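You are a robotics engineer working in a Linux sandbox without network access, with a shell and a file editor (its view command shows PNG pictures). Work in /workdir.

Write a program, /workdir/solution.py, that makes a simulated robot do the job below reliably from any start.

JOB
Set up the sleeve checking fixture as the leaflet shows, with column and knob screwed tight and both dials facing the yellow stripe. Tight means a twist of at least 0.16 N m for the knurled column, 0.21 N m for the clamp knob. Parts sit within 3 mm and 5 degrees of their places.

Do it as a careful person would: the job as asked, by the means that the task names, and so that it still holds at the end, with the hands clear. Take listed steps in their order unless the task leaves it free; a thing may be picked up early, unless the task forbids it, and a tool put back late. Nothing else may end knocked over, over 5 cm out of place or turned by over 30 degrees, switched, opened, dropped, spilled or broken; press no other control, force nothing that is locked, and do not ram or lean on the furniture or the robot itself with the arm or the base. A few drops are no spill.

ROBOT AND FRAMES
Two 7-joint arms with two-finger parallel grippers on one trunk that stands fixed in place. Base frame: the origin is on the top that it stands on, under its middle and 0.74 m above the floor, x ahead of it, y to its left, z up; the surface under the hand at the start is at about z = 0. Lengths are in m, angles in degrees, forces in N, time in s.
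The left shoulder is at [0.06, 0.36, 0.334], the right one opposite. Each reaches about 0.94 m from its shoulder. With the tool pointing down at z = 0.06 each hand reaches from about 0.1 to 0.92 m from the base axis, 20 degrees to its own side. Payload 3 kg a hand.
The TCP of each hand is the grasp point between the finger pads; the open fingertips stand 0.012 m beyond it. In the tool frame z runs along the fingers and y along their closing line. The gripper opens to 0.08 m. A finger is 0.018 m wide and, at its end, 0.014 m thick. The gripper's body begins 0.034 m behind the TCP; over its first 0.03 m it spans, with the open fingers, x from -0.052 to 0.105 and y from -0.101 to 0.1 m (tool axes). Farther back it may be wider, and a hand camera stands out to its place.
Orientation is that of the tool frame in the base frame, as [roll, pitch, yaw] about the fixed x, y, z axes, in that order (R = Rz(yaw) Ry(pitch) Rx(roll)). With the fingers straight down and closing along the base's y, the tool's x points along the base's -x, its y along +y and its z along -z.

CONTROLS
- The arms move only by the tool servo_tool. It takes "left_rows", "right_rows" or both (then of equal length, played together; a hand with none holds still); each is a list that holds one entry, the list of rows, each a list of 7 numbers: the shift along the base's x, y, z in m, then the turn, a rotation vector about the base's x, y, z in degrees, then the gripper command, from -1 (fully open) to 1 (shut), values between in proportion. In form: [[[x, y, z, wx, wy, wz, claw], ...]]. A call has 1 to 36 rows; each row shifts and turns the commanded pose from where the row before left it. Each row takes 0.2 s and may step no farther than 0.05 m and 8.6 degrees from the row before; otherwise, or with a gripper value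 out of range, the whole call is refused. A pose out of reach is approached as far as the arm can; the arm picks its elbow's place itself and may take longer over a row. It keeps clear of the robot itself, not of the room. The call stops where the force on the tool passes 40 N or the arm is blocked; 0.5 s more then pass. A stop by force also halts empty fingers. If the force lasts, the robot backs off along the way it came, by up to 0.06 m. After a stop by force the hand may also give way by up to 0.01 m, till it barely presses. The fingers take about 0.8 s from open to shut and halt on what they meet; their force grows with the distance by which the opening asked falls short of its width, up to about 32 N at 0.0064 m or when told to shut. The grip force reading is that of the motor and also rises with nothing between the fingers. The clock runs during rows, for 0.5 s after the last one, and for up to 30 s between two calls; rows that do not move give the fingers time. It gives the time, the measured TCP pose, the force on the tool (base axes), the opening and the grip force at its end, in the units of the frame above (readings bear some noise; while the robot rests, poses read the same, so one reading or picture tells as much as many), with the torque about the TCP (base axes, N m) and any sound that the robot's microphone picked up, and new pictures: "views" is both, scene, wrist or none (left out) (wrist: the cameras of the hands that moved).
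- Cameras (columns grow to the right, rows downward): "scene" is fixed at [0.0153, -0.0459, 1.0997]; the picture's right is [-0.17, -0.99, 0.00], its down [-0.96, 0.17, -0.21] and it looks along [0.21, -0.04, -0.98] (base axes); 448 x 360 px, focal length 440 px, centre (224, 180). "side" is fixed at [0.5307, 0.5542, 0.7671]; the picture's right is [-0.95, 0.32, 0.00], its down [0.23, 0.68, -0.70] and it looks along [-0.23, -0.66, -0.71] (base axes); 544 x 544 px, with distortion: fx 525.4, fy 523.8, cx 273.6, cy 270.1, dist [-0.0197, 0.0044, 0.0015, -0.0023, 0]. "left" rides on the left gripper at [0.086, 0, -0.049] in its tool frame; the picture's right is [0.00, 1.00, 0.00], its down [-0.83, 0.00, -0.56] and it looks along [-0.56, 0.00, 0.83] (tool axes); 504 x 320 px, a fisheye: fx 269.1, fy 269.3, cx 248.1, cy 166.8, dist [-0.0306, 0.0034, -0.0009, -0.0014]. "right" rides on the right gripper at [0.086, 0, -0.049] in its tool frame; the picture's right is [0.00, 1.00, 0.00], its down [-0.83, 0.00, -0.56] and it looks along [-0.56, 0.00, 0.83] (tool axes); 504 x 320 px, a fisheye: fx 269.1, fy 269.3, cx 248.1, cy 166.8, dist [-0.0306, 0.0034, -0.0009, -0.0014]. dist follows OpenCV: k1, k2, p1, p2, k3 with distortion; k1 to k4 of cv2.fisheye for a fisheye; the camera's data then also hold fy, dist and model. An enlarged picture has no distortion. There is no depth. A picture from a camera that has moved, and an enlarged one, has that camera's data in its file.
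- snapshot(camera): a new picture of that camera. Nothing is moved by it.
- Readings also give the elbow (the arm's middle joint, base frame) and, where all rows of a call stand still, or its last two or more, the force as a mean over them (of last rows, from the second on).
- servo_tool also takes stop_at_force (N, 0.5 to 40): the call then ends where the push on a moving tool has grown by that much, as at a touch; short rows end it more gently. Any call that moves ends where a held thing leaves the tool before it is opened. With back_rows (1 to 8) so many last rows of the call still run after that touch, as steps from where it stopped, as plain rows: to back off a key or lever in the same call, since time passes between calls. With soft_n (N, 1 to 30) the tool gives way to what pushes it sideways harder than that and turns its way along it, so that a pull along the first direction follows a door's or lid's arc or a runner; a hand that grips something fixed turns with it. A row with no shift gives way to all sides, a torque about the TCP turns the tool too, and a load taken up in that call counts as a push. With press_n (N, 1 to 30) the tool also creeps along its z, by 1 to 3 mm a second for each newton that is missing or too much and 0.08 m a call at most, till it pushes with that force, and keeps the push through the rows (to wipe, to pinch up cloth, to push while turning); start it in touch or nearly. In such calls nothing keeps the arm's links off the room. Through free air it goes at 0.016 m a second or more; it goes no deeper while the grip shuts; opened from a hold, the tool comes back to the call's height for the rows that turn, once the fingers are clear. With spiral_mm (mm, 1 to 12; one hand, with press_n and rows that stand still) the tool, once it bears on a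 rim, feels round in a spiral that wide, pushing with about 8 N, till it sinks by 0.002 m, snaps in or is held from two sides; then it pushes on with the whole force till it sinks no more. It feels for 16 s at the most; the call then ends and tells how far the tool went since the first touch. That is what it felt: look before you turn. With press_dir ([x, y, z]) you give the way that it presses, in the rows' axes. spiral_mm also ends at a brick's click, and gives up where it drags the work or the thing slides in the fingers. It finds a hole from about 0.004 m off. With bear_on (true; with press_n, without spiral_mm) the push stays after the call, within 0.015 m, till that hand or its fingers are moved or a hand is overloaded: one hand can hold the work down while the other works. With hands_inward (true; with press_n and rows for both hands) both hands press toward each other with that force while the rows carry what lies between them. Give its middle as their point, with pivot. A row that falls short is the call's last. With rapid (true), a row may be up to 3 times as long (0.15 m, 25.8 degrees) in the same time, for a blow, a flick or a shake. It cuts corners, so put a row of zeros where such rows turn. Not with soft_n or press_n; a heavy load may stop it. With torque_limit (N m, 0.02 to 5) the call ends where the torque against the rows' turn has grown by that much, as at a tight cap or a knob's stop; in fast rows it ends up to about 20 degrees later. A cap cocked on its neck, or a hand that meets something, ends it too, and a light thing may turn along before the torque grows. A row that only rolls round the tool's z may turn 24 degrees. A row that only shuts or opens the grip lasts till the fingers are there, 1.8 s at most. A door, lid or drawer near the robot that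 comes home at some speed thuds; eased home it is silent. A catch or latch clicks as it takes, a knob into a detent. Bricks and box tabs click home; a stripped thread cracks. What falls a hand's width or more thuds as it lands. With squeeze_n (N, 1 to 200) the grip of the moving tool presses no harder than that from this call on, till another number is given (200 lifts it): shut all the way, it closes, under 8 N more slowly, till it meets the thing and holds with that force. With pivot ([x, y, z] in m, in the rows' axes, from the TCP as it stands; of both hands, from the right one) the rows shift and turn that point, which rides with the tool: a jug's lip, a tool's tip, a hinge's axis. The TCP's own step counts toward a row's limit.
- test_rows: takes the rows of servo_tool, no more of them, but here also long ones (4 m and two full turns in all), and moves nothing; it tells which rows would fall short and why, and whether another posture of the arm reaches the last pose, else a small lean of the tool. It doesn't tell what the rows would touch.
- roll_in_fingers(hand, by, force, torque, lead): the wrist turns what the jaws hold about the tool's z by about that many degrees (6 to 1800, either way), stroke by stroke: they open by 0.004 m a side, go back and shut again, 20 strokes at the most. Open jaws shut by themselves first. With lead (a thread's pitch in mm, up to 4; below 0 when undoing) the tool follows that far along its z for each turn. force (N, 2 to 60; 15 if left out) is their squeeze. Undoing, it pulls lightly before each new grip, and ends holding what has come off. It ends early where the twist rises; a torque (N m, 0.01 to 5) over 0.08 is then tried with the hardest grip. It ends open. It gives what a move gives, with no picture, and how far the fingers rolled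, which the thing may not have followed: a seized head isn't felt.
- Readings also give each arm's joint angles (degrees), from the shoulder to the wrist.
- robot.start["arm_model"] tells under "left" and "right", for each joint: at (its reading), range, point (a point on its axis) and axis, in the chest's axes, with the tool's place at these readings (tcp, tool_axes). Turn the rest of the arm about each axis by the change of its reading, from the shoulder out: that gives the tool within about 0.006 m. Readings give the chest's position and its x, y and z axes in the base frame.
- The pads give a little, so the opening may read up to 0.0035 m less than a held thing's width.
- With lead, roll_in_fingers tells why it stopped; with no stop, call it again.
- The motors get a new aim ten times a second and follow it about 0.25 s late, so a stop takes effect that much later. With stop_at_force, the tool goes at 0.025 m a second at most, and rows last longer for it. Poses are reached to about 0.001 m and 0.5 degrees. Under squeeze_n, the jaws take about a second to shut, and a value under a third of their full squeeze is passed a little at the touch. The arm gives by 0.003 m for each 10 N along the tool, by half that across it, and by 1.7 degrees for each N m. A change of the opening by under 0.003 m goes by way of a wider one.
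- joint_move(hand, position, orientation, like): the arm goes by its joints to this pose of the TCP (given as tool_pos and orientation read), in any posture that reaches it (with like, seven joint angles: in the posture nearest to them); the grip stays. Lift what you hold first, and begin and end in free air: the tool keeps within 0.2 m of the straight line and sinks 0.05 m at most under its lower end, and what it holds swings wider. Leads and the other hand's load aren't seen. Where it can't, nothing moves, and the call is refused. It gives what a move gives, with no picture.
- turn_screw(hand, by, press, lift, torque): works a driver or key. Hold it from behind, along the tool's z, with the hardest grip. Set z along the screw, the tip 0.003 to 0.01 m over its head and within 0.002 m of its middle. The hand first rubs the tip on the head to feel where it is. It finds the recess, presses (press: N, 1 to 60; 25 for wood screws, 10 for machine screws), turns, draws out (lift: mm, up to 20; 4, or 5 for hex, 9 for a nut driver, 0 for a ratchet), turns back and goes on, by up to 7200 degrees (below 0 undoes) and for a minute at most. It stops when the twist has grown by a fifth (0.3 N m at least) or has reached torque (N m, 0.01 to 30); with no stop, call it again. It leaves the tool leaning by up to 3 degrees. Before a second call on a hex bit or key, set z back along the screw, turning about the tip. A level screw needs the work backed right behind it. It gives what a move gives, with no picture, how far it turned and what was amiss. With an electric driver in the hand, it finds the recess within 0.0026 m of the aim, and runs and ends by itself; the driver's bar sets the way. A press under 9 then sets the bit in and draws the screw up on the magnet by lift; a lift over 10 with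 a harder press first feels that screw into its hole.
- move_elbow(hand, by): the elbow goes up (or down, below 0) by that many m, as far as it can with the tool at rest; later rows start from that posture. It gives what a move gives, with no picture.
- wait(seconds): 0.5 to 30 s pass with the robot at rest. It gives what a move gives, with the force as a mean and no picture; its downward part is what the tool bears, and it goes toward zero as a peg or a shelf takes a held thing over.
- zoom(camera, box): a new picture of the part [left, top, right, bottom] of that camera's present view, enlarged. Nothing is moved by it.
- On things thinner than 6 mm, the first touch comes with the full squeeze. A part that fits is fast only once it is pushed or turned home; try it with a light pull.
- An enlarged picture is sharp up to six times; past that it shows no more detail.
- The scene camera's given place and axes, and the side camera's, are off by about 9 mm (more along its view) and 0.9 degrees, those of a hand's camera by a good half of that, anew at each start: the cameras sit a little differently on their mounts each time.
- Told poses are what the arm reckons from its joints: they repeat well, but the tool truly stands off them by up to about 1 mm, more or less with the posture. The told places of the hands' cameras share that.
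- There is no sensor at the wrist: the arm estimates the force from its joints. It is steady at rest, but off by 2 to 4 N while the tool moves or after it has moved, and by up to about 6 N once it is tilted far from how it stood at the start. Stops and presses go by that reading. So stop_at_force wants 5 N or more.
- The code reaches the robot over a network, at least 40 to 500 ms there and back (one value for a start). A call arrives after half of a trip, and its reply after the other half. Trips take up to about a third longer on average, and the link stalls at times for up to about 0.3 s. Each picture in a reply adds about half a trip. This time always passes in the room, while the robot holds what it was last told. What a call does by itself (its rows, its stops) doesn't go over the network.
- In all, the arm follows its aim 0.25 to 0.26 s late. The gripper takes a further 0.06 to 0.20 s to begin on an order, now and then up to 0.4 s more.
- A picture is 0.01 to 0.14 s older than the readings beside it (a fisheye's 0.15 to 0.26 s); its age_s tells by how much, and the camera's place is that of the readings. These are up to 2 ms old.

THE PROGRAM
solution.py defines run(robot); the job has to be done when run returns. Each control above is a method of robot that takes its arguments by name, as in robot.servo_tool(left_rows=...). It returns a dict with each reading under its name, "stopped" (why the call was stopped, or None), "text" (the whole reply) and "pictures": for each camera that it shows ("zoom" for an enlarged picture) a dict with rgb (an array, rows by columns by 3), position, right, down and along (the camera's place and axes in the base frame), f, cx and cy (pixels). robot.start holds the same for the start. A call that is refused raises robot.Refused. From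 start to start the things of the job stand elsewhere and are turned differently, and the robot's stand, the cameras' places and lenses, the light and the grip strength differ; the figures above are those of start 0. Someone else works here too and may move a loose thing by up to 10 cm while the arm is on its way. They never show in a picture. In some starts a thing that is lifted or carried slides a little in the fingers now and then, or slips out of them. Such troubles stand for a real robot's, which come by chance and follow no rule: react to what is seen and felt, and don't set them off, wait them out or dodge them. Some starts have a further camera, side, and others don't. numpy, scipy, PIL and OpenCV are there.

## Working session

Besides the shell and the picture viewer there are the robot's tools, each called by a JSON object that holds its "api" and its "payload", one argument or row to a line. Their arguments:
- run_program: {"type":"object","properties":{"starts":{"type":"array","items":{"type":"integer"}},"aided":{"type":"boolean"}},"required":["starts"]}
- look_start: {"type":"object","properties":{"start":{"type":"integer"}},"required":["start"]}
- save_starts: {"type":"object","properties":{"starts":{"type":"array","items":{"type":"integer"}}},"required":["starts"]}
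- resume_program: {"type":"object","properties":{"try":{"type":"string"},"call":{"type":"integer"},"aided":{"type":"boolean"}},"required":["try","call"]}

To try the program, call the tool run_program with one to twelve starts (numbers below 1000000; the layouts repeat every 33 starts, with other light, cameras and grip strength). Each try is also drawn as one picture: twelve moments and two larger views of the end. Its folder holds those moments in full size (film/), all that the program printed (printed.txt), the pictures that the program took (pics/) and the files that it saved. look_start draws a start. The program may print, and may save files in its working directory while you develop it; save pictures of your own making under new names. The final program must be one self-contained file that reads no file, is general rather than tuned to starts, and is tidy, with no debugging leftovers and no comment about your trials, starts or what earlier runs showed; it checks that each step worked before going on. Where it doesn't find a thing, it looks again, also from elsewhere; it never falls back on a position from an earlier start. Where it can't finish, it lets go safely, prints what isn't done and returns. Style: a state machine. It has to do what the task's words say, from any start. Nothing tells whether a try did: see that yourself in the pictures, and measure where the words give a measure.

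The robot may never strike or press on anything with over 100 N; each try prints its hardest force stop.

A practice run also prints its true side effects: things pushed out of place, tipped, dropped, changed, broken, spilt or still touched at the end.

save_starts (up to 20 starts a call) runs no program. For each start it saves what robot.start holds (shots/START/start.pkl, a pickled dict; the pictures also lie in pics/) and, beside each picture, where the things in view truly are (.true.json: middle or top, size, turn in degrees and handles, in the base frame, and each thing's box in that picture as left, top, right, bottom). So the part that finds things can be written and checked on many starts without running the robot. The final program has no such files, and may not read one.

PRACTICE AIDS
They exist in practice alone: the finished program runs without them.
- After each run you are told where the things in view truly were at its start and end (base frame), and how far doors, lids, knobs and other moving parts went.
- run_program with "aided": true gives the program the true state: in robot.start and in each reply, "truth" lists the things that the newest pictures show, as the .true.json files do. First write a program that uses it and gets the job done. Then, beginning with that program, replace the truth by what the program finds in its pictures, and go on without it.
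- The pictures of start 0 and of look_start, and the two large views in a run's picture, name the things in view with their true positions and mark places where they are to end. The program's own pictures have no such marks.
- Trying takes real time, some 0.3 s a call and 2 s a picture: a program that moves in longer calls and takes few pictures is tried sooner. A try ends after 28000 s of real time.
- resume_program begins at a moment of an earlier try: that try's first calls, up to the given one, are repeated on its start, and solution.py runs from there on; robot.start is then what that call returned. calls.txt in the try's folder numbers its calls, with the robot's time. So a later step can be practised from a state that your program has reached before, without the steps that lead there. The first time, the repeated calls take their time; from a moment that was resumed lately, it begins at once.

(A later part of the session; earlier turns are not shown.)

{"api": "run_program", "payload": {
  "starts": [332,333,334,346,349,351,355,359,361,389,390,393],
  "aided": true
}}

```text
start 332: the program crashed; ended at 2482 s after 1250 calls; force stops 0; side effects: none; picture: runs/052_start332/film.png
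truly, at the start (base frame, m): rest button middle [0.393, -0.067, 0.012], turned -140.0 degrees; rest button middle [0.409, 0.113, 0.012], turned 86.0 degrees; rest button middle [0.39, 0.009, 0.012], turned -66.0 degrees; centring spigot middle [0.17, -0.057, 0.017], turned -118.0 degrees; guide pillar middle [0.247, 0.209, 0.05], turned -89.0 degrees; master sleeve middle [0.035, -0.2, 0.015], turned 174.0 degrees; gauge bridge middle [0.193, -0.519, 0.014], turned 154.0 degrees; thick washer middle [0.5, -0.313, 0.004], turned -14.0 degrees; stem bush middle [0.075, 0.053, 0.01], turned 162.0 degrees; dial gauge middle [0.241, -0.298, 0.024], turned -19.0 degrees; stem bush middle [0.423, 0.327, 0.01], turned -120.0 degrees; dial gauge middle [0.229, -0.266, 0.009], turned -48.0 degrees; knurled column middle [0.099, -0.034, 0.045], turned 147.0 degrees; clamp knob middle [0.404, -0.225, 0.01], turned 120.0 degrees; fixture leaflet middle [0.553, -0.055, 0.133], turned -93.0 degrees; gauge parts board middle [0.319, -0.408, 0.024], turned -89.0 degrees
truly, at the end (base frame, m): rest button middle [0.262, -0.08, 0.021], turned -157.0 degrees; rest button middle [0.304, -0.104, 0.021], turned -169.0 degrees; rest button middle [0.304, -0.056, 0.021], turned 113.0 degrees; centring spigot middle [0.29, -0.08, 0.026], turned 38.0 degrees; guide pillar middle [0.29, -0.156, 0.053], turned 61.0 degrees; master sleeve middle [0.29, -0.081, 0.048], turned 90.0 degrees; gauge bridge middle [0.29, -0.08, 0.086], turned -90.0 degrees; thick washer middle [0.29, -0.003, 0.096], turned 146.0 degrees; stem bush middle [0.29, -0.054, 0.091], turned -166.0 degrees; dial gauge middle [0.29, -0.107, 0.11], turned -90.0 degrees; stem bush middle [0.29, -0.107, 0.091], turned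 -34.0 degrees; dial gauge middle [0.29, -0.054, 0.11], turned -90.0 degrees; knurled column middle [0.29, -0.004, 0.067], turned -137.0 degrees; clamp knob middle [0.29, -0.004, 0.11], turned 72.0 degrees; gauge parts board middle [0.319, -0.408, 0.024], turned -89.0 degrees
The fixture is set up.
Traceback (most recent call last):
  File "solution.py", line 2972, in run
    raise RuntimeError("test build with deliberate drops, not for delivery")
RuntimeError: test build with deliberate drops, not for delivery

start 333: the program crashed; ended at 12133 s after 6048 calls; force stops 0; side effects: none; picture: runs/052_start333/film.png
truly, at the start (base frame, m): rest button middle [0.214, 0.207, 0.012], turned 50.0 degrees; rest button middle [0.217, 0.149, 0.012], turned 19.0 degrees; rest button middle [0.189, 0.325, 0.012], turned -129.0 degrees; centring spigot middle [0.174, 0.537, 0.017], turned 11.0 degrees; guide pillar middle [0.384, 0.509, 0.05], turned -95.0 degrees; master sleeve middle [0.395, -0.338, 0.015], turned 40.0 degrees; gauge bridge middle [0.272, -0.284, 0.012], turned -68.0 degrees; thick washer middle [0.051, -0.074, 0.004], turned 67.0 degrees; stem bush middle [0.171, 0.249, 0.01], turned 35.0 degrees; dial gauge middle [0.233, 0.098, 0.009], turned -133.0 degrees; stem bush middle [0.23, 0.47, 0.01], turned 137.0 degrees; dial gauge middle [0.29, 0.056, 0.027], turned 29.0 degrees; knurled column middle [0.468, 0.121, 0.045], turned -153.0 degrees; clamp knob middle [0.577, -0.098, 0.01], turned -9.0 degrees; fixture leaflet middle [0.607, 0.193, 0.133], turned -92.0 degrees; pin block middle [0.375, 0.46, 0.01], turned -95.0 degrees
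truly, at the end (base frame, m): rest button middle [0.354, 0.194, 0.021], turned 139.0 degrees; rest button middle [0.312, 0.17, 0.021], turned 112.0 degrees; rest button middle [0.354, 0.146, 0.021], turned -98.0 degrees; centring spigot middle [0.34, 0.17, 0.026], turned -109.0 degrees; guide pillar middle [0.505, 0.125, 0.01], turned 42.0 degrees; master sleeve middle [0.395, -0.338, 0.015], turned 40.0 degrees; gauge bridge middle [0.272, -0.284, 0.012], turned -68.0 degrees; thick washer middle [0.051, -0.074, 0.004], turned 67.0 degrees; stem bush middle [0.171, 0.249, 0.01], turned 35.0 degrees; dial gauge middle [0.233, 0.098, 0.009], turned -133.0 degrees; stem bush middle [0.23, 0.47, 0.01], turned 137.0 degrees; dial gauge middle [0.29, 0.056, 0.027], turned 29.0 degrees; knurled column middle [0.34, 0.246, 0.067], turned -3.0 degrees; clamp knob middle [0.577, -0.098, 0.01], turned -9.0 degrees; pin block middle [0.375, 0.46, 0.01], turned -95.0 degrees
Not done: pillar, sleeve, bridge, washer, knob, bush, bush, dial, dial (the pillar could not be put in its place).
Traceback (most recent call last):
  File "solution.py", line 2972, in run
    raise RuntimeError("test build with deliberate drops, not for delivery")
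RuntimeError: test build with deliberate drops, not for delivery

start 334: the program crashed; ended at 2787 s after 1532 calls; force stops 0; side effects: none; picture: runs/052_start334/film.png
truly, at the start (base frame, m): rest button middle [0.476, 0.204, 0.012], turned 136.0 degrees; rest button middle [0.45, 0.052, 0.012], turned -84.0 degrees; rest button middle [0.119, 0.254, 0.012], turned 59.0 degrees; centring spigot middle [0.477, -0.123, 0.017], turned -147.0 degrees; guide pillar middle [0.325, 0.183, 0.05], turned -98.0 degrees; master sleeve middle [0.543, -0.44, 0.015], turned -95.0 degrees; gauge bridge middle [0.185, -0.207, 0.01], turned -61.0 degrees; thick washer middle [0.315, -0.257, 0.01], turned 54.0 degrees; stem bush middle [0.492, 0.253, 0.01], turned -86.0 degrees; dial gauge middle [0.375, -0.405, 0.017], turned -161.0 degrees; stem bush middle [0.215, -0.019, 0.01], turned 169.0 degrees; dial gauge middle [0.272, -0.494, 0.017], turned 7.0 degrees; knurled column middle [0.173, -0.583, 0.045], turned 65.0 degrees; clamp knob middle [0.422, -0.311, 0.018], turned -71.0 degrees; fixture leaflet middle [0.614, -0.13, 0.133], turned -90.0 degrees; gauge parts board middle [0.327, -0.414, 0.024], turned -91.0 degrees
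truly, at the end (base frame, m): rest button middle [0.354, -0.106, 0.021], turned -148.0 degrees; rest button middle [0.312, -0.13, 0.021], turned 51.0 degrees; rest button middle [0.354, -0.154, 0.021], turned 89.0 degrees; centring spigot middle [0.34, -0.13, 0.026], turned -12.0 degrees; guide pillar middle [0.34, -0.206, 0.053], turned -53.0 degrees; master sleeve middle [0.34, -0.13, 0.048], turned -24.0 degrees; gauge bridge middle [0.44, 0.325, 0.006], turned -90.0 degrees; thick washer middle [0.34, -0.054, 0.084], turned -32.0 degrees; stem bush middle [0.492, 0.253, 0.01], turned -86.0 degrees; dial gauge middle [0.375, -0.405, 0.017], turned -161.0 degrees; stem bush middle [0.215, -0.019, 0.01], turned 169.0 degrees; dial gauge middle [0.272, -0.494, 0.017], turned 7.0 degrees; knurled column middle [0.34, -0.054, 0.067], turned 124.0 degrees; clamp knob middle [0.422, -0.311, 0.018], turned -71.0 degrees; gauge parts board middle [0.327, -0.414, 0.024], turned -91.0 degrees
Not done: washer, knob, bush, bush, dial, dial (no washer was found).
Traceback (most recent call last):
  File "solution.py", line 2972, in run
    raise RuntimeError("test build with deliberate drops, not for delivery")
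RuntimeError: test build with deliberate drops, not for delivery

start 346: the program crashed; ended at 2062 s after 1095 calls; force stops 0; side effects: none; picture: runs/052_start346/film.png
truly, at the start (base frame, m): rest button middle [0.527, 0.494, 0.012], turned 122.0 degrees; rest button middle [0.471, 0.385, 0.012], turned 122.0 degrees; rest button middle [0.206, 0.371, 0.012], turned -167.0 degrees; centring spigot middle [0.2, 0.543, 0.017], turned -111.0 degrees; guide pillar middle [0.345, 0.5, 0.05], turned -90.0 degrees; master sleeve middle [0.346, -0.303, 0.015], turned 94.0 degrees; gauge bridge middle [0.198, 0.194, 0.006], turned 100.0 degrees; thick washer middle [0.084, -0.082, 0.004], turned -73.0 degrees; stem bush middle [0.464, 0.3, 0.01], turned 171.0 degrees; dial gauge middle [0.447, 0.063, 0.009], turned 16.0 degrees; stem bush middle [0.272, 0.323, 0.01], turned -12.0 degrees; dial gauge middle [0.381, -0.271, 0.011], turned 38.0 degrees; knurled column middle [0.464, -0.039, 0.053], turned 25.0 degrees; clamp knob middle [0.583, -0.18, 0.01], turned -138.0 degrees; fixture leaflet middle [0.614, 0.17, 0.133], turned -90.0 degrees; pin block middle [0.34, 0.45, 0.01], turned -90.0 degrees
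truly, at the end (base frame, m): rest button middle [0.354, 0.146, 0.021], turned -32.0 degrees; rest button middle [0.354, 0.195, 0.021], turned 76.0 degrees; rest button middle [0.312, 0.17, 0.021], turned -108.0 degrees; centring spigot middle [0.34, 0.17, 0.026], turned 130.0 degrees; guide pillar middle [0.34, 0.094, 0.053], turned -163.0 degrees; master sleeve middle [0.339, 0.17, 0.048], turned 124.0 degrees; gauge bridge middle [0.34, 0.171, 0.086], turned 90.0 degrees; thick washer middle [0.34, 0.246, 0.096], turned -70.0 degrees; stem bush middle [0.34, 0.144, 0.091], turned 16.0 degrees; dial gauge middle [0.34, 0.197, 0.11], turned -90.0 degrees; stem bush middle [0.34, 0.197, 0.091], turned 143.0 degrees; dial gauge middle [0.34, 0.144, 0.11], turned -90.0 degrees; knurled column middle [0.34, 0.246, 0.067], turned -4.0 degrees; clamp knob middle [0.34, 0.246, 0.11], turned -120.0 degrees; pin block middle [0.34, 0.45, 0.01], turned -90.0 degrees
The fixture is set up.
Traceback (most recent call last):
  File "solution.py", line 2972, in run
    raise RuntimeError("test build with deliberate drops, not for delivery")
RuntimeError: test build with deliberate drops, not for delivery

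start 349: the program crashed; ended at 2273 s after 1259 calls; force stops 0; side effects: none; picture: runs/052_start349/film.png
truly, at the start (base frame, m): rest button middle [0.184, 0.245, 0.012], turned 137.0 degrees; rest button middle [0.212, 0.149, 0.012], turned 142.0 degrees; rest button middle [0.495, 0.225, 0.012], turned -53.0 degrees; centring spigot middle [0.201, -0.033, 0.017], turned -111.0 degrees; guide pillar middle [0.347, 0.289, 0.05], turned -95.0 degrees; master sleeve middle [0.37, -0.241, 0.021], turned 40.0 degrees; gauge bridge middle [0.176, -0.129, 0.006], turned -153.0 degrees; thick washer middle [0.284, -0.311, 0.012], turned 97.0 degrees; stem bush middle [0.214, 0.079, 0.01], turned -70.0 degrees; dial gauge middle [0.341, -0.328, 0.017], turned -158.0 degrees; stem bush middle [0.452, 0.049, 0.01], turned -30.0 degrees; dial gauge middle [0.33, -0.525, 0.009], turned -84.0 degrees; knurled column middle [0.497, -0.288, 0.045], turned -85.0 degrees; clamp knob middle [0.18, -0.415, 0.018], turned -132.0 degrees; fixture leaflet middle [0.614, -0.03, 0.133], turned -90.0 degrees; gauge parts board middle [0.303, -0.357, 0.024], turned -107.0 degrees
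truly, at the end (base frame, m): rest button middle [0.354, -0.054, 0.021], turned -119.0 degrees; rest button middle [0.312, -0.03, 0.021], turned 127.0 degrees; rest button middle [0.354, -0.006, 0.021], turned 173.0 degrees; centring spigot middle [0.34, -0.03, 0.026], turned -31.0 degrees; guide pillar middle [0.34, -0.106, 0.053], turned -35.0 degrees; master sleeve middle [0.34, -0.03, 0.048], turned -111.0 degrees; gauge bridge middle [0.34, -0.03, 0.086], turned -90.0 degrees; thick washer middle [0.34, 0.046, 0.096], turned 149.0 degrees; stem bush middle [0.34, -0.003, 0.091], turned 19.0 degrees; dial gauge middle [0.34, -0.003, 0.11], turned -90.0 degrees; stem bush middle [0.34, -0.057, 0.091], turned 27.0 degrees; dial gauge middle [0.34, -0.057, 0.11], turned -90.0 degrees; knurled column middle [0.34, 0.046, 0.067], turned 113.0 degrees; clamp knob middle [0.34, 0.046, 0.11], turned 54.0 degrees
The fixture is set up.
Traceback (most recent call last):
  File "solution.py", line 2972, in run
    raise RuntimeError("test build with deliberate drops, not for delivery")
RuntimeError: test build with deliberate drops, not for delivery

start 351: the program crashed; ended at 1990 s after 1127 calls; force stops 0; side effects: fixture knob on the floor; picture: runs/052_start351/film.png
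truly, at the start (base frame, m): rest button middle [0.456, 0.111, 0.012], turned 77.0 degrees; rest button middle [0.374, 0.241, 0.012], turned 38.0 degrees; rest button middle [0.254, 0.056, 0.012], turned -158.0 degrees; centring spigot middle [0.228, 0.106, 0.017], turned -148.0 degrees; guide pillar middle [0.386, 0.434, 0.05], turned -106.0 degrees; master sleeve middle [0.462, -0.036, 0.015], turned 25.0 degrees; gauge bridge middle [0.183, -0.214, 0.015], turned 45.0 degrees; thick washer middle [0.44, -0.379, 0.004], turned 51.0 degrees; stem bush middle [0.425, 0.192, 0.01], turned 117.0 degrees; dial gauge middle [0.473, 0.037, 0.009], turned 92.0 degrees; stem bush middle [0.14, 0.129, 0.01], turned -137.0 degrees; dial gauge middle [0.364, -0.133, 0.017], turned -36.0 degrees; knurled column middle [0.582, -0.186, 0.045], turned 26.0 degrees; clamp knob middle [0.243, -0.005, 0.01], turned 1.0 degrees; fixture leaflet middle [0.615, 0.07, 0.133], turned -90.0 degrees; pin block middle [0.367, 0.387, 0.01], turned -106.0 degrees
truly, at the end (base frame, m): rest button middle [0.354, 0.094, 0.021], turned -56.0 degrees; rest button middle [0.354, 0.046, 0.021], turned -101.0 degrees; rest button middle [0.312, 0.07, 0.021], turned 95.0 degrees; centring spigot middle [0.34, 0.07, 0.026], turned -17.0 degrees; guide pillar middle [0.34, -0.006, 0.053], turned -121.0 degrees; master sleeve middle [0.34, 0.07, 0.048], turned -36.0 degrees; gauge bridge middle [0.34, 0.07, 0.086], turned 90.0 degrees; thick washer middle [0.34, 0.145, 0.096], turned -159.0 degrees; stem bush middle [0.425, 0.192, 0.01], turned 117.0 degrees; dial gauge middle [0.473, 0.037, 0.009], turned 92.0 degrees; stem bush middle [0.14, 0.129, 0.01], turned -137.0 degrees; dial gauge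 middle [0.364, -0.133, 0.017], turned -36.0 degrees; knurled column middle [0.34, 0.146, 0.067], turned 86.0 degrees; clamp knob middle [-0.201, -0.842, -0.73], turned 46.0 degrees
Not done: knob, bush, bush, dial, dial (no knob was found).
Traceback (most recent call last):
  File "solution.py", line 2972, in run
    raise RuntimeError("test build with deliberate drops, not for delivery")
RuntimeError: test build with deliberate drops, not for delivery

start 355: the program crashed; ended at 3041 s after 1656 calls; force stops 0; side effects: none; picture: runs/052_start355/film.png
truly, at the start (base frame, m): rest button middle [0.222, 0.547, 0.012], turned 109.0 degrees; rest button middle [0.422, 0.181, 0.012], turned -43.0 degrees; rest button middle [0.531, 0.422, 0.012], turned -165.0 degrees; centring spigot middle [0.452, 0.277, 0.017], turned -75.0 degrees; guide pillar middle [0.36, 0.483, 0.05], turned -83.0 degrees; master sleeve middle [0.446, 0.104, 0.015], turned 103.0 degrees; gauge bridge middle [0.167, -0.043, 0.016], turned -61.0 degrees; thick washer middle [0.322, -0.236, 0.012], turned 63.0 degrees; stem bush middle [0.216, 0.622, 0.01], turned -174.0 degrees; dial gauge middle [0.243, 0.136, 0.009], turned -126.0 degrees; stem bush middle [0.193, 0.267, 0.01], turned -162.0 degrees; dial gauge middle [0.422, -0.236, 0.017], turned 106.0 degrees; knurled column middle [0.318, 0.007, 0.045], turned -46.0 degrees; clamp knob middle [0.536, -0.168, 0.01], turned -100.0 degrees; fixture leaflet middle [0.612, 0.141, 0.133], turned -89.0 degrees; pin block middle [0.361, 0.433, 0.01], turned -83.0 degrees
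truly, at the end (base frame, m): rest button middle [0.354, 0.146, 0.021], turned 32.0 degrees; rest button middle [0.312, 0.17, 0.021], turned 157.0 degrees; rest button middle [0.354, 0.194, 0.021], turned 74.0 degrees; centring spigot middle [0.34, 0.17, 0.027], turned -90.0 degrees; guide pillar middle [0.34, 0.094, 0.053], turned -148.0 degrees; master sleeve middle [0.34, 0.169, 0.048], turned 110.0 degrees; gauge bridge middle [0.34, 0.171, 0.086], turned -90.0 degrees; thick washer middle [0.34, 0.247, 0.096], turned -31.0 degrees; stem bush middle [0.34, 0.144, 0.091], turned 78.0 degrees; dial gauge middle [0.34, 0.197, 0.11], turned -90.0 degrees; stem bush middle [0.34, 0.197, 0.091], turned 155.0 degrees; dial gauge middle [0.34, 0.144, 0.11], turned -90.0 degrees; knurled column middle [0.34, 0.246, 0.067], turned 88.0 degrees; clamp knob middle [0.34, 0.246, 0.11], turned 73.0 degrees; pin block middle [0.361, 0.433, 0.01], turned -83.0 degrees
The fixture is set up.
Traceback (most recent call last):
  File "solution.py", line 2972, in run
    raise RuntimeError("test build with deliberate drops, not for delivery")
RuntimeError: test build with deliberate drops, not for delivery

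start 359: the program crashed; ended at 2107 s after 1094 calls; force stops 0; side effects: none; picture: runs/052_start359/film.png
truly, at the start (base frame, m): rest button middle [0.131, 0.124, 0.012], turned -151.0 degrees; rest button middle [0.198, -0.029, 0.012], turned 161.0 degrees; rest button middle [0.247, 0.008, 0.012], turned -171.0 degrees; centring spigot middle [0.155, 0.208, 0.017], turned -82.0 degrees; guide pillar middle [0.404, 0.384, 0.05], turned -86.0 degrees; master sleeve middle [0.46, -0.127, 0.019], turned 105.0 degrees; gauge bridge middle [0.262, -0.29, 0.014], turned 8.0 degrees; thick washer middle [0.455, -0.44, 0.004], turned -170.0 degrees; stem bush middle [0.18, 0.385, 0.01], turned -72.0 degrees; dial gauge middle [0.425, 0.088, 0.009], turned 9.0 degrees; stem bush middle [0.294, 0.198, 0.01], turned -84.0 degrees; dial gauge middle [0.245, -0.368, 0.017], turned 72.0 degrees; knurled column middle [0.16, 0.016, 0.045], turned 99.0 degrees; clamp knob middle [0.311, -0.118, 0.013], turned -7.0 degrees; fixture leaflet middle [0.617, 0.047, 0.133], turned -90.0 degrees; gauge parts board middle [0.345, -0.275, 0.024], turned -90.0 degrees
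truly, at the end (base frame, m): rest button middle [0.354, -0.004, 0.021], turned 90.0 degrees; rest button middle [0.354, 0.044, 0.021], turned 84.0 degrees; rest button middle [0.312, 0.02, 0.021], turned 174.0 degrees; centring spigot middle [0.34, 0.02, 0.026], turned 146.0 degrees; guide pillar middle [0.34, -0.056, 0.053], turned 65.0 degrees; master sleeve middle [0.339, 0.02, 0.048], turned -61.0 degrees; gauge bridge middle [0.339, 0.02, 0.086], turned -90.0 degrees; thick washer middle [0.34, 0.096, 0.096], turned -100.0 degrees; stem bush middle [0.34, -0.007, 0.091], turned -146.0 degrees; dial gauge middle [0.339, 0.047, 0.11], turned -90.0 degrees; stem bush middle [0.339, 0.047, 0.091], turned -144.0 degrees; dial gauge middle [0.34, -0.006, 0.11], turned -90.0 degrees; knurled column middle [0.34, 0.096, 0.067], turned -11.0 degrees; clamp knob middle [0.34, 0.096, 0.11], turned 5.0 degrees
The fixture is set up.
Traceback (most recent call last):
  File "solution.py", line 2972, in run
    raise RuntimeError("test build with deliberate drops, not for delivery")
RuntimeError: test build with deliberate drops, not for delivery

start 361: the program crashed; ended at 2544 s after 1268 calls; force stops 0; side effects: none; picture: runs/052_start361/film.png
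truly, at the start (base frame, m): rest button middle [0.481, -0.144, 0.012], turned -13.0 degrees; rest button middle [0.447, -0.168, 0.007], turned -11.0 degrees; rest button middle [0.504, 0.154, 0.012], turned 68.0 degrees; centring spigot middle [0.211, -0.152, 0.017], turned -28.0 degrees; guide pillar middle [0.345, 0.2, 0.05], turned -90.0 degrees; master sleeve middle [0.129, -0.226, 0.015], turned -111.0 degrees; gauge bridge middle [0.161, -0.583, 0.012], turned 117.0 degrees; thick washer middle [0.162, -0.425, 0.012], turned -101.0 degrees; stem bush middle [0.515, 0.192, 0.01], turned 4.0 degrees; dial gauge middle [0.291, -0.534, 0.017], turned 33.0 degrees; stem bush middle [0.204, 0.186, 0.01], turned 84.0 degrees; dial gauge middle [0.488, -0.249, 0.009], turned 18.0 degrees; knurled column middle [0.215, -0.212, 0.045], turned -180.0 degrees; clamp knob middle [0.612, -0.405, 0.01], turned -92.0 degrees; fixture leaflet middle [0.613, -0.088, 0.133], turned -90.0 degrees; gauge parts board middle [0.256, -0.428, 0.024], turned -89.0 degrees
truly, at the end (base frame, m): rest button middle [0.312, -0.13, 0.021], turned 152.0 degrees; rest button middle [0.354, -0.154, 0.021], turned 45.0 degrees; rest button middle [0.354, -0.105, 0.021], turned 128.0 degrees; centring spigot middle [0.34, -0.13, 0.026], turned -116.0 degrees; guide pillar middle [0.34, -0.206, 0.053], turned 40.0 degrees; master sleeve middle [0.34, -0.13, 0.048], turned -59.0 degrees; gauge bridge middle [0.34, -0.13, 0.086], turned 90.0 degrees; thick washer middle [0.34, -0.054, 0.096], turned 36.0 degrees; stem bush middle [0.34, -0.156, 0.091], turned -147.0 degrees; dial gauge middle [0.341, -0.104, 0.11], turned -90.0 degrees; stem bush middle [0.341, -0.104, 0.091], turned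 142.0 degrees; dial gauge middle [0.34, -0.157, 0.11], turned -90.0 degrees; knurled column middle [0.34, -0.054, 0.067], turned 76.0 degrees; clamp knob middle [0.34, -0.054, 0.11], turned -112.0 degrees
The fixture is set up.
Traceback (most recent call last):
  File "solution.py", line 2972, in run
    raise RuntimeError("test build with deliberate drops, not for delivery")
RuntimeError: test build with deliberate drops, not for delivery

start 389: the program crashed; ended at 2382 s after 1359 calls; force stops 0; side effects: none; picture: runs/052_start389/film.png
truly, at the start (base frame, m): rest button middle [0.379, 0.016, 0.012], turned -156.0 degrees; rest button middle [0.349, -0.137, 0.012], turned -140.0 degrees; rest button middle [0.381, -0.119, 0.012], turned -79.0 degrees; centring spigot middle [0.105, 0.035, 0.017], turned -133.0 degrees; guide pillar middle [0.293, 0.199, 0.05], turned -93.0 degrees; master sleeve middle [0.412, -0.57, 0.02], turned -79.0 degrees; gauge bridge middle [0.206, -0.073, 0.006], turned -97.0 degrees; thick washer middle [0.407, -0.178, 0.004], turned -21.0 degrees; stem bush middle [0.55, 0.143, 0.01], turned -168.0 degrees; dial gauge middle [0.187, -0.233, 0.009], turned 148.0 degrees; stem bush middle [0.41, 0.222, 0.01], turned 104.0 degrees; dial gauge middle [0.251, -0.519, 0.017], turned -76.0 degrees; knurled column middle [0.285, -0.294, 0.045], turned -54.0 degrees; clamp knob middle [0.345, -0.311, 0.015], turned 112.0 degrees; fixture leaflet middle [0.564, -0.13, 0.133], turned -90.0 degrees; gauge parts board middle [0.293, -0.454, 0.024], turned -77.0 degrees
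truly, at the end (base frame, m): rest button middle [0.304, -0.154, 0.021], turned -171.0 degrees; rest button middle [0.262, -0.13, 0.021], turned -156.0 degrees; rest button middle [0.304, -0.105, 0.021], turned 71.0 degrees; centring spigot middle [0.29, -0.13, 0.026], turned 79.0 degrees; guide pillar middle [0.29, -0.206, 0.053], turned -94.0 degrees; master sleeve middle [0.29, -0.129, 0.048], turned 139.0 degrees; gauge bridge middle [0.29, -0.13, 0.086], turned 90.0 degrees; thick washer middle [0.289, -0.054, 0.096], turned 39.0 degrees; stem bush middle [0.55, 0.143, 0.01], turned -168.0 degrees; dial gauge middle [0.187, -0.233, 0.009], turned 148.0 degrees; stem bush middle [0.41, 0.222, 0.01], turned 104.0 degrees; dial gauge middle [0.251, -0.519, 0.017], turned -76.0 degrees; knurled column middle [0.29, -0.054, 0.067], turned 22.0 degrees; clamp knob middle [0.489, -0.062, 0.016], turned 178.0 degrees; gauge parts board middle [0.293, -0.454, 0.024], turned -77.0 degrees
Not done: knob, bush, bush, dial, dial (no knob was found).
Traceback (most recent call last):
  File "solution.py", line 2972, in run
    raise RuntimeError("test build with deliberate drops, not for delivery")
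RuntimeError: test build with deliberate drops, not for delivery

start 390: the program crashed; ended at 2290 s after 1124 calls; force stops 0; side effects: none; picture: runs/052_start390/film.png
truly, at the start (base frame, m): rest button middle [0.48, 0.391, 0.012], turned -41.0 degrees; rest button middle [0.458, 0.297, 0.012], turned 148.0 degrees; rest button middle [0.193, 0.055, 0.012], turned 112.0 degrees; centring spigot middle [0.325, 0.434, 0.019], turned 170.0 degrees; guide pillar middle [0.332, 0.352, 0.05], turned -101.0 degrees; master sleeve middle [0.34, -0.202, 0.023], turned -103.0 degrees; gauge bridge middle [0.219, -0.306, 0.014], turned -152.0 degrees; thick washer middle [0.479, -0.423, 0.004], turned 25.0 degrees; stem bush middle [0.519, 0.318, 0.01], turned -123.0 degrees; dial gauge middle [0.423, 0.125, 0.016], turned 121.0 degrees; stem bush middle [0.159, 0.444, 0.01], turned 176.0 degrees; dial gauge middle [0.172, -0.226, 0.009], turned 19.0 degrees; knurled column middle [0.232, 0.1, 0.045], turned 151.0 degrees; clamp knob middle [0.27, -0.452, 0.01], turned 48.0 degrees; fixture leaflet middle [0.594, 0.03, 0.133], turned -94.0 degrees; pin block middle [0.318, 0.303, 0.01], turned -101.0 degrees
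truly, at the end (base frame, m): rest button middle [0.354, -0.004, 0.021], turned -172.0 degrees; rest button middle [0.354, 0.044, 0.021], turned -16.0 degrees; rest button middle [0.312, 0.02, 0.021], turned -143.0 degrees; centring spigot middle [0.34, 0.02, 0.026], turned -79.0 degrees; guide pillar middle [0.34, -0.056, 0.053], turned -25.0 degrees; master sleeve middle [0.339, 0.02, 0.048], turned 62.0 degrees; gauge bridge middle [0.34, 0.02, 0.086], turned 90.0 degrees; thick washer middle [0.34, 0.096, 0.096], turned 55.0 degrees; stem bush middle [0.34, 0.046, 0.091], turned 150.0 degrees; dial gauge middle [0.34, 0.046, 0.11], turned -90.0 degrees; stem bush middle [0.34, -0.007, 0.091], turned 71.0 degrees; dial gauge middle [0.34, -0.006, 0.11], turned -90.0 degrees; knurled column middle [0.34, 0.096, 0.067], turned -119.0 degrees; clamp knob middle [0.34, 0.096, 0.11], turned 34.0 degrees
The fixture is set up.
Traceback (most recent call last):
  File "solution.py", line 2972, in run
    raise RuntimeError("test build with deliberate drops, not for delivery")
RuntimeError: test build with deliberate drops, not for delivery

start 393: the program crashed; ended at 2302 s after 1045 calls; force stops 0; side effects: none; picture: runs/052_start393/film.png
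truly, at the start (base frame, m): rest button middle [0.144, 0.093, 0.012], turned 107.0 degrees; rest button middle [0.445, 0.082, 0.012], turned -109.0 degrees; rest button middle [0.474, 0.266, 0.012], turned 158.0 degrees; centring spigot middle [0.517, 0.348, 0.017], turned -142.0 degrees; guide pillar middle [0.307, 0.389, 0.05], turned -97.0 degrees; master sleeve middle [0.454, -0.069, 0.015], turned 99.0 degrees; gauge bridge middle [0.159, -0.05, 0.006], turned 179.0 degrees; thick washer middle [0.105, -0.183, 0.004], turned 80.0 degrees; stem bush middle [0.439, 0.12, 0.01], turned -121.0 degrees; dial gauge middle [0.38, -0.399, 0.009], turned 50.0 degrees; stem bush middle [0.197, 0.127, 0.01], turned 81.0 degrees; dial gauge middle [0.349, -0.249, 0.017], turned -157.0 degrees; knurled column middle [0.278, -0.393, 0.013], turned -1.0 degrees; clamp knob middle [0.169, -0.141, 0.01], turned 5.0 degrees; fixture leaflet middle [0.614, 0.07, 0.133], turned -90.0 degrees; gauge parts board middle [0.345, -0.225, 0.024], turned -90.0 degrees
truly, at the end (base frame, m): rest button middle [0.354, 0.094, 0.021], turned 141.0 degrees; rest button middle [0.312, 0.07, 0.021], turned -1.0 degrees; rest button middle [0.354, 0.046, 0.021], turned 158.0 degrees; centring spigot middle [0.34, 0.07, 0.026], turned 173.0 degrees; guide pillar middle [0.34, -0.006, 0.053], turned -38.0 degrees; master sleeve middle [0.34, 0.071, 0.048], turned -172.0 degrees; gauge bridge middle [0.34, 0.07, 0.086], turned 90.0 degrees; thick washer middle [0.34, 0.146, 0.096], turned -44.0 degrees; stem bush middle [0.34, 0.097, 0.091], turned -2.0 degrees; dial gauge middle [0.34, 0.044, 0.11], turned -91.0 degrees; stem bush middle [0.34, 0.044, 0.091], turned 97.0 degrees;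 dial gauge middle [0.34, 0.097, 0.11], turned -90.0 degrees; knurled column middle [0.34, 0.146, 0.067], turned -109.0 degrees; clamp knob middle [0.34, 0.146, 0.11], turned -140.0 degrees
The fixture is set up.
Traceback (most recent call last):
  File "solution.py", line 2972, in run
    raise RuntimeError("test build with deliberate drops, not for delivery")
RuntimeError: test build with deliberate drops, not for delivery
```

```bash
cd /workdir && cp bak/solution_050_final.py solution.py && ls -la solution.py bak && diff -r bak/src_1135 src | head -300
```

```text
-rw-r--r--  1 agent agent 143539 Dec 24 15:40 solution.py

bak:
total 348
drwxr-xr-x 17 agent agent   4096 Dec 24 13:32 .
drwxr-xr-x 11 agent agent   4096 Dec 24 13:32 ..
-rw-r--r--  1 agent agent 143539 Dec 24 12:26 solution_050_final.py
-rw-r--r--  1 agent agent 136175 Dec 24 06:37 solution_final_0640.py
drwxr-xr-x  2 agent agent   4096 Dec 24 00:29 src_0040
drwxr-xr-x  2 agent agent   4096 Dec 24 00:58 src_0110
drwxr-xr-x  2 agent agent   4096 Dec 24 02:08 src_0210
drwxr-xr-x  2 agent agent   4096 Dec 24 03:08 src_0330
drwxr-xr-x  2 agent agent   4096 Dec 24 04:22 src_0425
drwxr-xr-x  2 agent agent   4096 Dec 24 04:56 src_0530
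drwxr-xr-x  2 agent agent   4096 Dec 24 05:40 src_0541
drwxr-xr-x  2 agent agent   4096 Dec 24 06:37 src_0640
drwxr-xr-x  2 agent agent   4096 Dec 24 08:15 src_0820
drwxr-xr-x  2 agent agent   4096 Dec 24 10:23 src_1030
drwxr-xr-x  2 agent agent   4096 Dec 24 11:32 src_1135
drwxr-xr-x  2 agent agent   4096 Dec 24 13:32 src_1350
drwxr-xr-x  2 agent agent   4096 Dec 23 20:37 src_2037
drwxr-xr-x  2 agent agent   4096 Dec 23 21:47 src_2150
drwxr-xr-x  2 agent agent   4096 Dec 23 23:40 src_2230
diff -r bak/src_1135/bb_parts.py src/bb_parts.py
13a14
> PILLAR_CENTRE = 42
113,114c114,115
<     "pillar": turned([(0, 0), (5, 0), (5, 13), (10, 13), (10, 71, "grey"), (4.9, 71), (4.9, 85), (3.1, 88, "grey"),
<                       (0, 88)], [(5, 0, 13), (10, 13, 71), (4.9, 71, 88)]),
---
>     "pillar": turned([(0, 0), (3.8, 0), (5, 1.2), (5, 13), (10, 13), (10, 71, "grey"), (4.9, 71), (4.9, 85),
>                       (3.1, 88, "grey"), (0, 88)], [(5, 0, 13), (10, 13, 71), (4.9, 71, 88)]),
diff -r bak/src_1135/d_vision.py src/d_vision.py
277c277
<         """For each pose: the share of its visible faces that has the right colour."""
---
>         """For each pose: the share of its visible faces that has the right colour. Steep steel may mirror the wood."""
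288c288,289
<                 right += (weight * np.isin(classes, COLOURS[colour])).sum(axis=1)
---
>                 mirrors = (colour == "grey") & (self.poses[:, 2, :3] @ normals.T < 0.5) & (classes == WOOD)
>                 right += (weight * (np.isin(classes, COLOURS[colour]) | mirrors)).sum(axis=1)
diff -r bak/src_1135/h_find.py src/h_find.py
170c170
< def resting(shape, rotations, anchor, picture, pixel, cell):
---
> def resting(shape, rotations, anchor, picture, pixel, cell, floor):
173c173
<     ground = ground_under(picture.on_level(pixel, np.median(rises) + 0.01), cell)
---
>     ground = max(floor, ground_under(picture.on_level(pixel, np.median(rises) + 0.01), cell))
184,186c184,186
< def millimetre(picture):
<     """About how many pixels a millimetre on the table spans."""
<     return MM * picture.f / distance(picture.on_level(picture.size / 2, 0.015), picture.eye)
---
> def millimetre(picture, floor=0.0):
>     """About how many pixels a millimetre spans on things that rest at this height."""
>     return MM * picture.f / distance(picture.on_level(picture.size / 2, floor + 0.015), picture.eye)
189c189
< def blob_sites(picture, classes, least, most, base):
---
> def blob_sites(picture, classes, least, most, base, floor):
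191c191
<     scale = millimetre(picture)
---
>     scale = millimetre(picture, floor)
234c234
< def rim_sites(picture, radius, height, rotations, free):
---
> def rim_sites(picture, radius, height, rotations, free, floor):
236,237c236,237
<     scale = millimetre(picture) / 2
<     points, _, planes = level_edges(picture, height, free)
---
>     scale = millimetre(picture, floor) / 2
>     points, _, planes = level_edges(picture, floor + height, free)
265a266,288
> def telltale_sites(kind, picture, cell, floor=0.0):
>     """Places at which a colour, a barrel or a rim hints at a part that rests at this height or on a board."""
>     shape = SHAPES[kind]
>     taken = cell.fixed + [solid for thing in cell.things if thing.kind not in GROUNDS for solid in thing.solids()]
>     for _, classes, least, most, height in (blob for blob in BLOBS if blob[0] == kind):
>         for pixel in blob_sites(picture, classes, least, most, *cell.of_kind("base"), floor):
>             place = picture.on_level(pixel, floor + BASE_TOP * MM)
>             if cell.on_table(place) and picture.shows(place[None], taken)[0]:
>                 yield place, resting(shape, ANY_WAY, height * MM * Z, picture, pixel, cell, floor)
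>     free = picture.shows(picture.on_level(picture.edges, floor + 0.004), taken) & ~picture.claimed[1:]
>     for _, radius, length, height in (barrel for barrel in BARRELS if barrel[0] == kind):
>         for place, axis in barrel_sites(picture, radius, length, free):
>             if ground_under(place, cell) > 0:
>                 rotations, pixel = np.array([axes(axis, Z), axes(-axis, Z)]), picture.project(place)[0]
>                 yield place, [T for step in range(-15, 16, 5) for T in
>                               resting(shape, rotations, (height + step) * MM * Z, picture, pixel, cell, floor)]
>     for _, radius, rim, rotations in (rim for rim in RIMS if rim[0] == kind):
>         height = 0.008 + (0.018 if kind == "dial" else rim[2, 3])
>         for pixel, leans in rim_sites(picture, radius, height, rotations, free, floor):
>             guesses = resting(shape, leans @ rim[:3, :3].T, rim[:3, 3], picture, pixel, cell, floor)
>             yield picture.on_level(pixel, floor + height), guesses + [T @ flipped(kind) for T in guesses]
> 
> 
269d291
<     taken = cell.fixed + [solid for thing in cell.things if thing.kind not in GROUNDS for solid in thing.solids()]
280,296c302,307
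<     for _, classes, least, most, height in (blob for blob in BLOBS if blob[0] == kind):
<         for pixel in blob_sites(picture, classes, least, most, *cell.of_kind("base")):
<             place = picture.on_level(pixel, BASE_TOP * MM)
<             if cell.on_table(place) and picture.shows(place[None], taken)[0]:
<                 yield place, resting(shape, ANY_WAY, height * MM * Z, picture, pixel, cell)
<     free = picture.shows(picture.on_level(picture.edges, 0.004), taken) & ~picture.claimed[1:]
<     for _, radius, length, height in (barrel for barrel in BARRELS if barrel[0] == kind):
<         for place, axis in barrel_sites(picture, radius, length, free):
<             if ground_under(place, cell) > 0:
<                 rotations, pixel = np.array([axes(axis, Z), axes(-axis, Z)]), picture.project(place)[0]
<                 yield place, [T for step in range(-15, 16, 5)
<                               for T in resting(shape, rotations, (height + step) * MM * Z, picture, pixel, cell)]
<     for _, radius, rim, rotations in (rim for rim in RIMS if rim[0] == kind):
<         height = 0.008 + (0.018 if kind == "dial" else rim[2, 3])
<         for pixel, leans in rim_sites(picture, radius, height, rotations, free):
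<             guesses = resting(shape, leans @ rim[:3, :3].T, rim[:3, 3], picture, pixel, cell)
<             yield picture.on_level(pixel, height), guesses + [T @ flipped(kind) for T in guesses]
---
>     yield from telltale_sites(kind, picture, cell)
>     for bridge in cell.of_kind("bridge"):
>         if bridge.fitted and showing([picture], bridge.shape, [bridge.pose]):
>             for place, guesses in telltale_sites(kind, picture, cell, bridge.middle[2] + 6 * MM):
>                 if clearance(bridge.solids(), np.array([[*place[:2], bridge.middle[2]]])) < 15 * MM:
>                     yield place, guesses
309c320,321
<     return about_dial(Z, 180) if kind == "dial" else about(SHAPES[kind].middle, X, 180)
---
>     middle = PILLAR_CENTRE * MM * Z if kind == "pillar" else SHAPES[kind].middle
>     return about_dial(Z, 180) if kind == "dial" else about(middle, X, 180)
359c371,374
<     """Whether the thing would share its room with another thing or the robot."""
---
>     """Whether the thing would share its room with another thing or the robot.
> 
>     One that is seen clearly may do so in part: it may be hollow, or may have pushed the other aside.
>     """
367c382,383
<     return (sunk.mean() > 0.06 or clearance(grounds, thing.middle[None]) < -7 * MM
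---
>     return (sunk.mean() > np.interp(thing.score, [FAIR_FIT, CLEAR_FIT], [0.06, 0.3])
>             or clearance(grounds, thing.middle[None]) < -7 * MM
diff -r bak/src_1135/k_job.py src/k_job.py
78a79
>     FIND_FALLEN = auto()
100c101
<         self.base = self.seat = self.thing = self.move = None
---
>         self.base = self.seat = self.thing = self.move = self.fallen = None
117c118,119
<                     self.last_seen[setback.thing.kind] = setback.place
---
>                     self.fallen = setback.thing.kind
>                     self.last_seen[self.fallen] = setback.place
269a272,277
>     def find_fallen(self):
>         """Looks for a part that has slipped out before anything else is done, as it may lie in the way."""
>         kind, self.fallen = self.fallen, None
>         search(self.cell, kind, self.last_seen[kind], 1)
>         return State.CHOOSE
> 
504a513,514
>         if self.fallen:
>             return State.FIND_FALLEN
```

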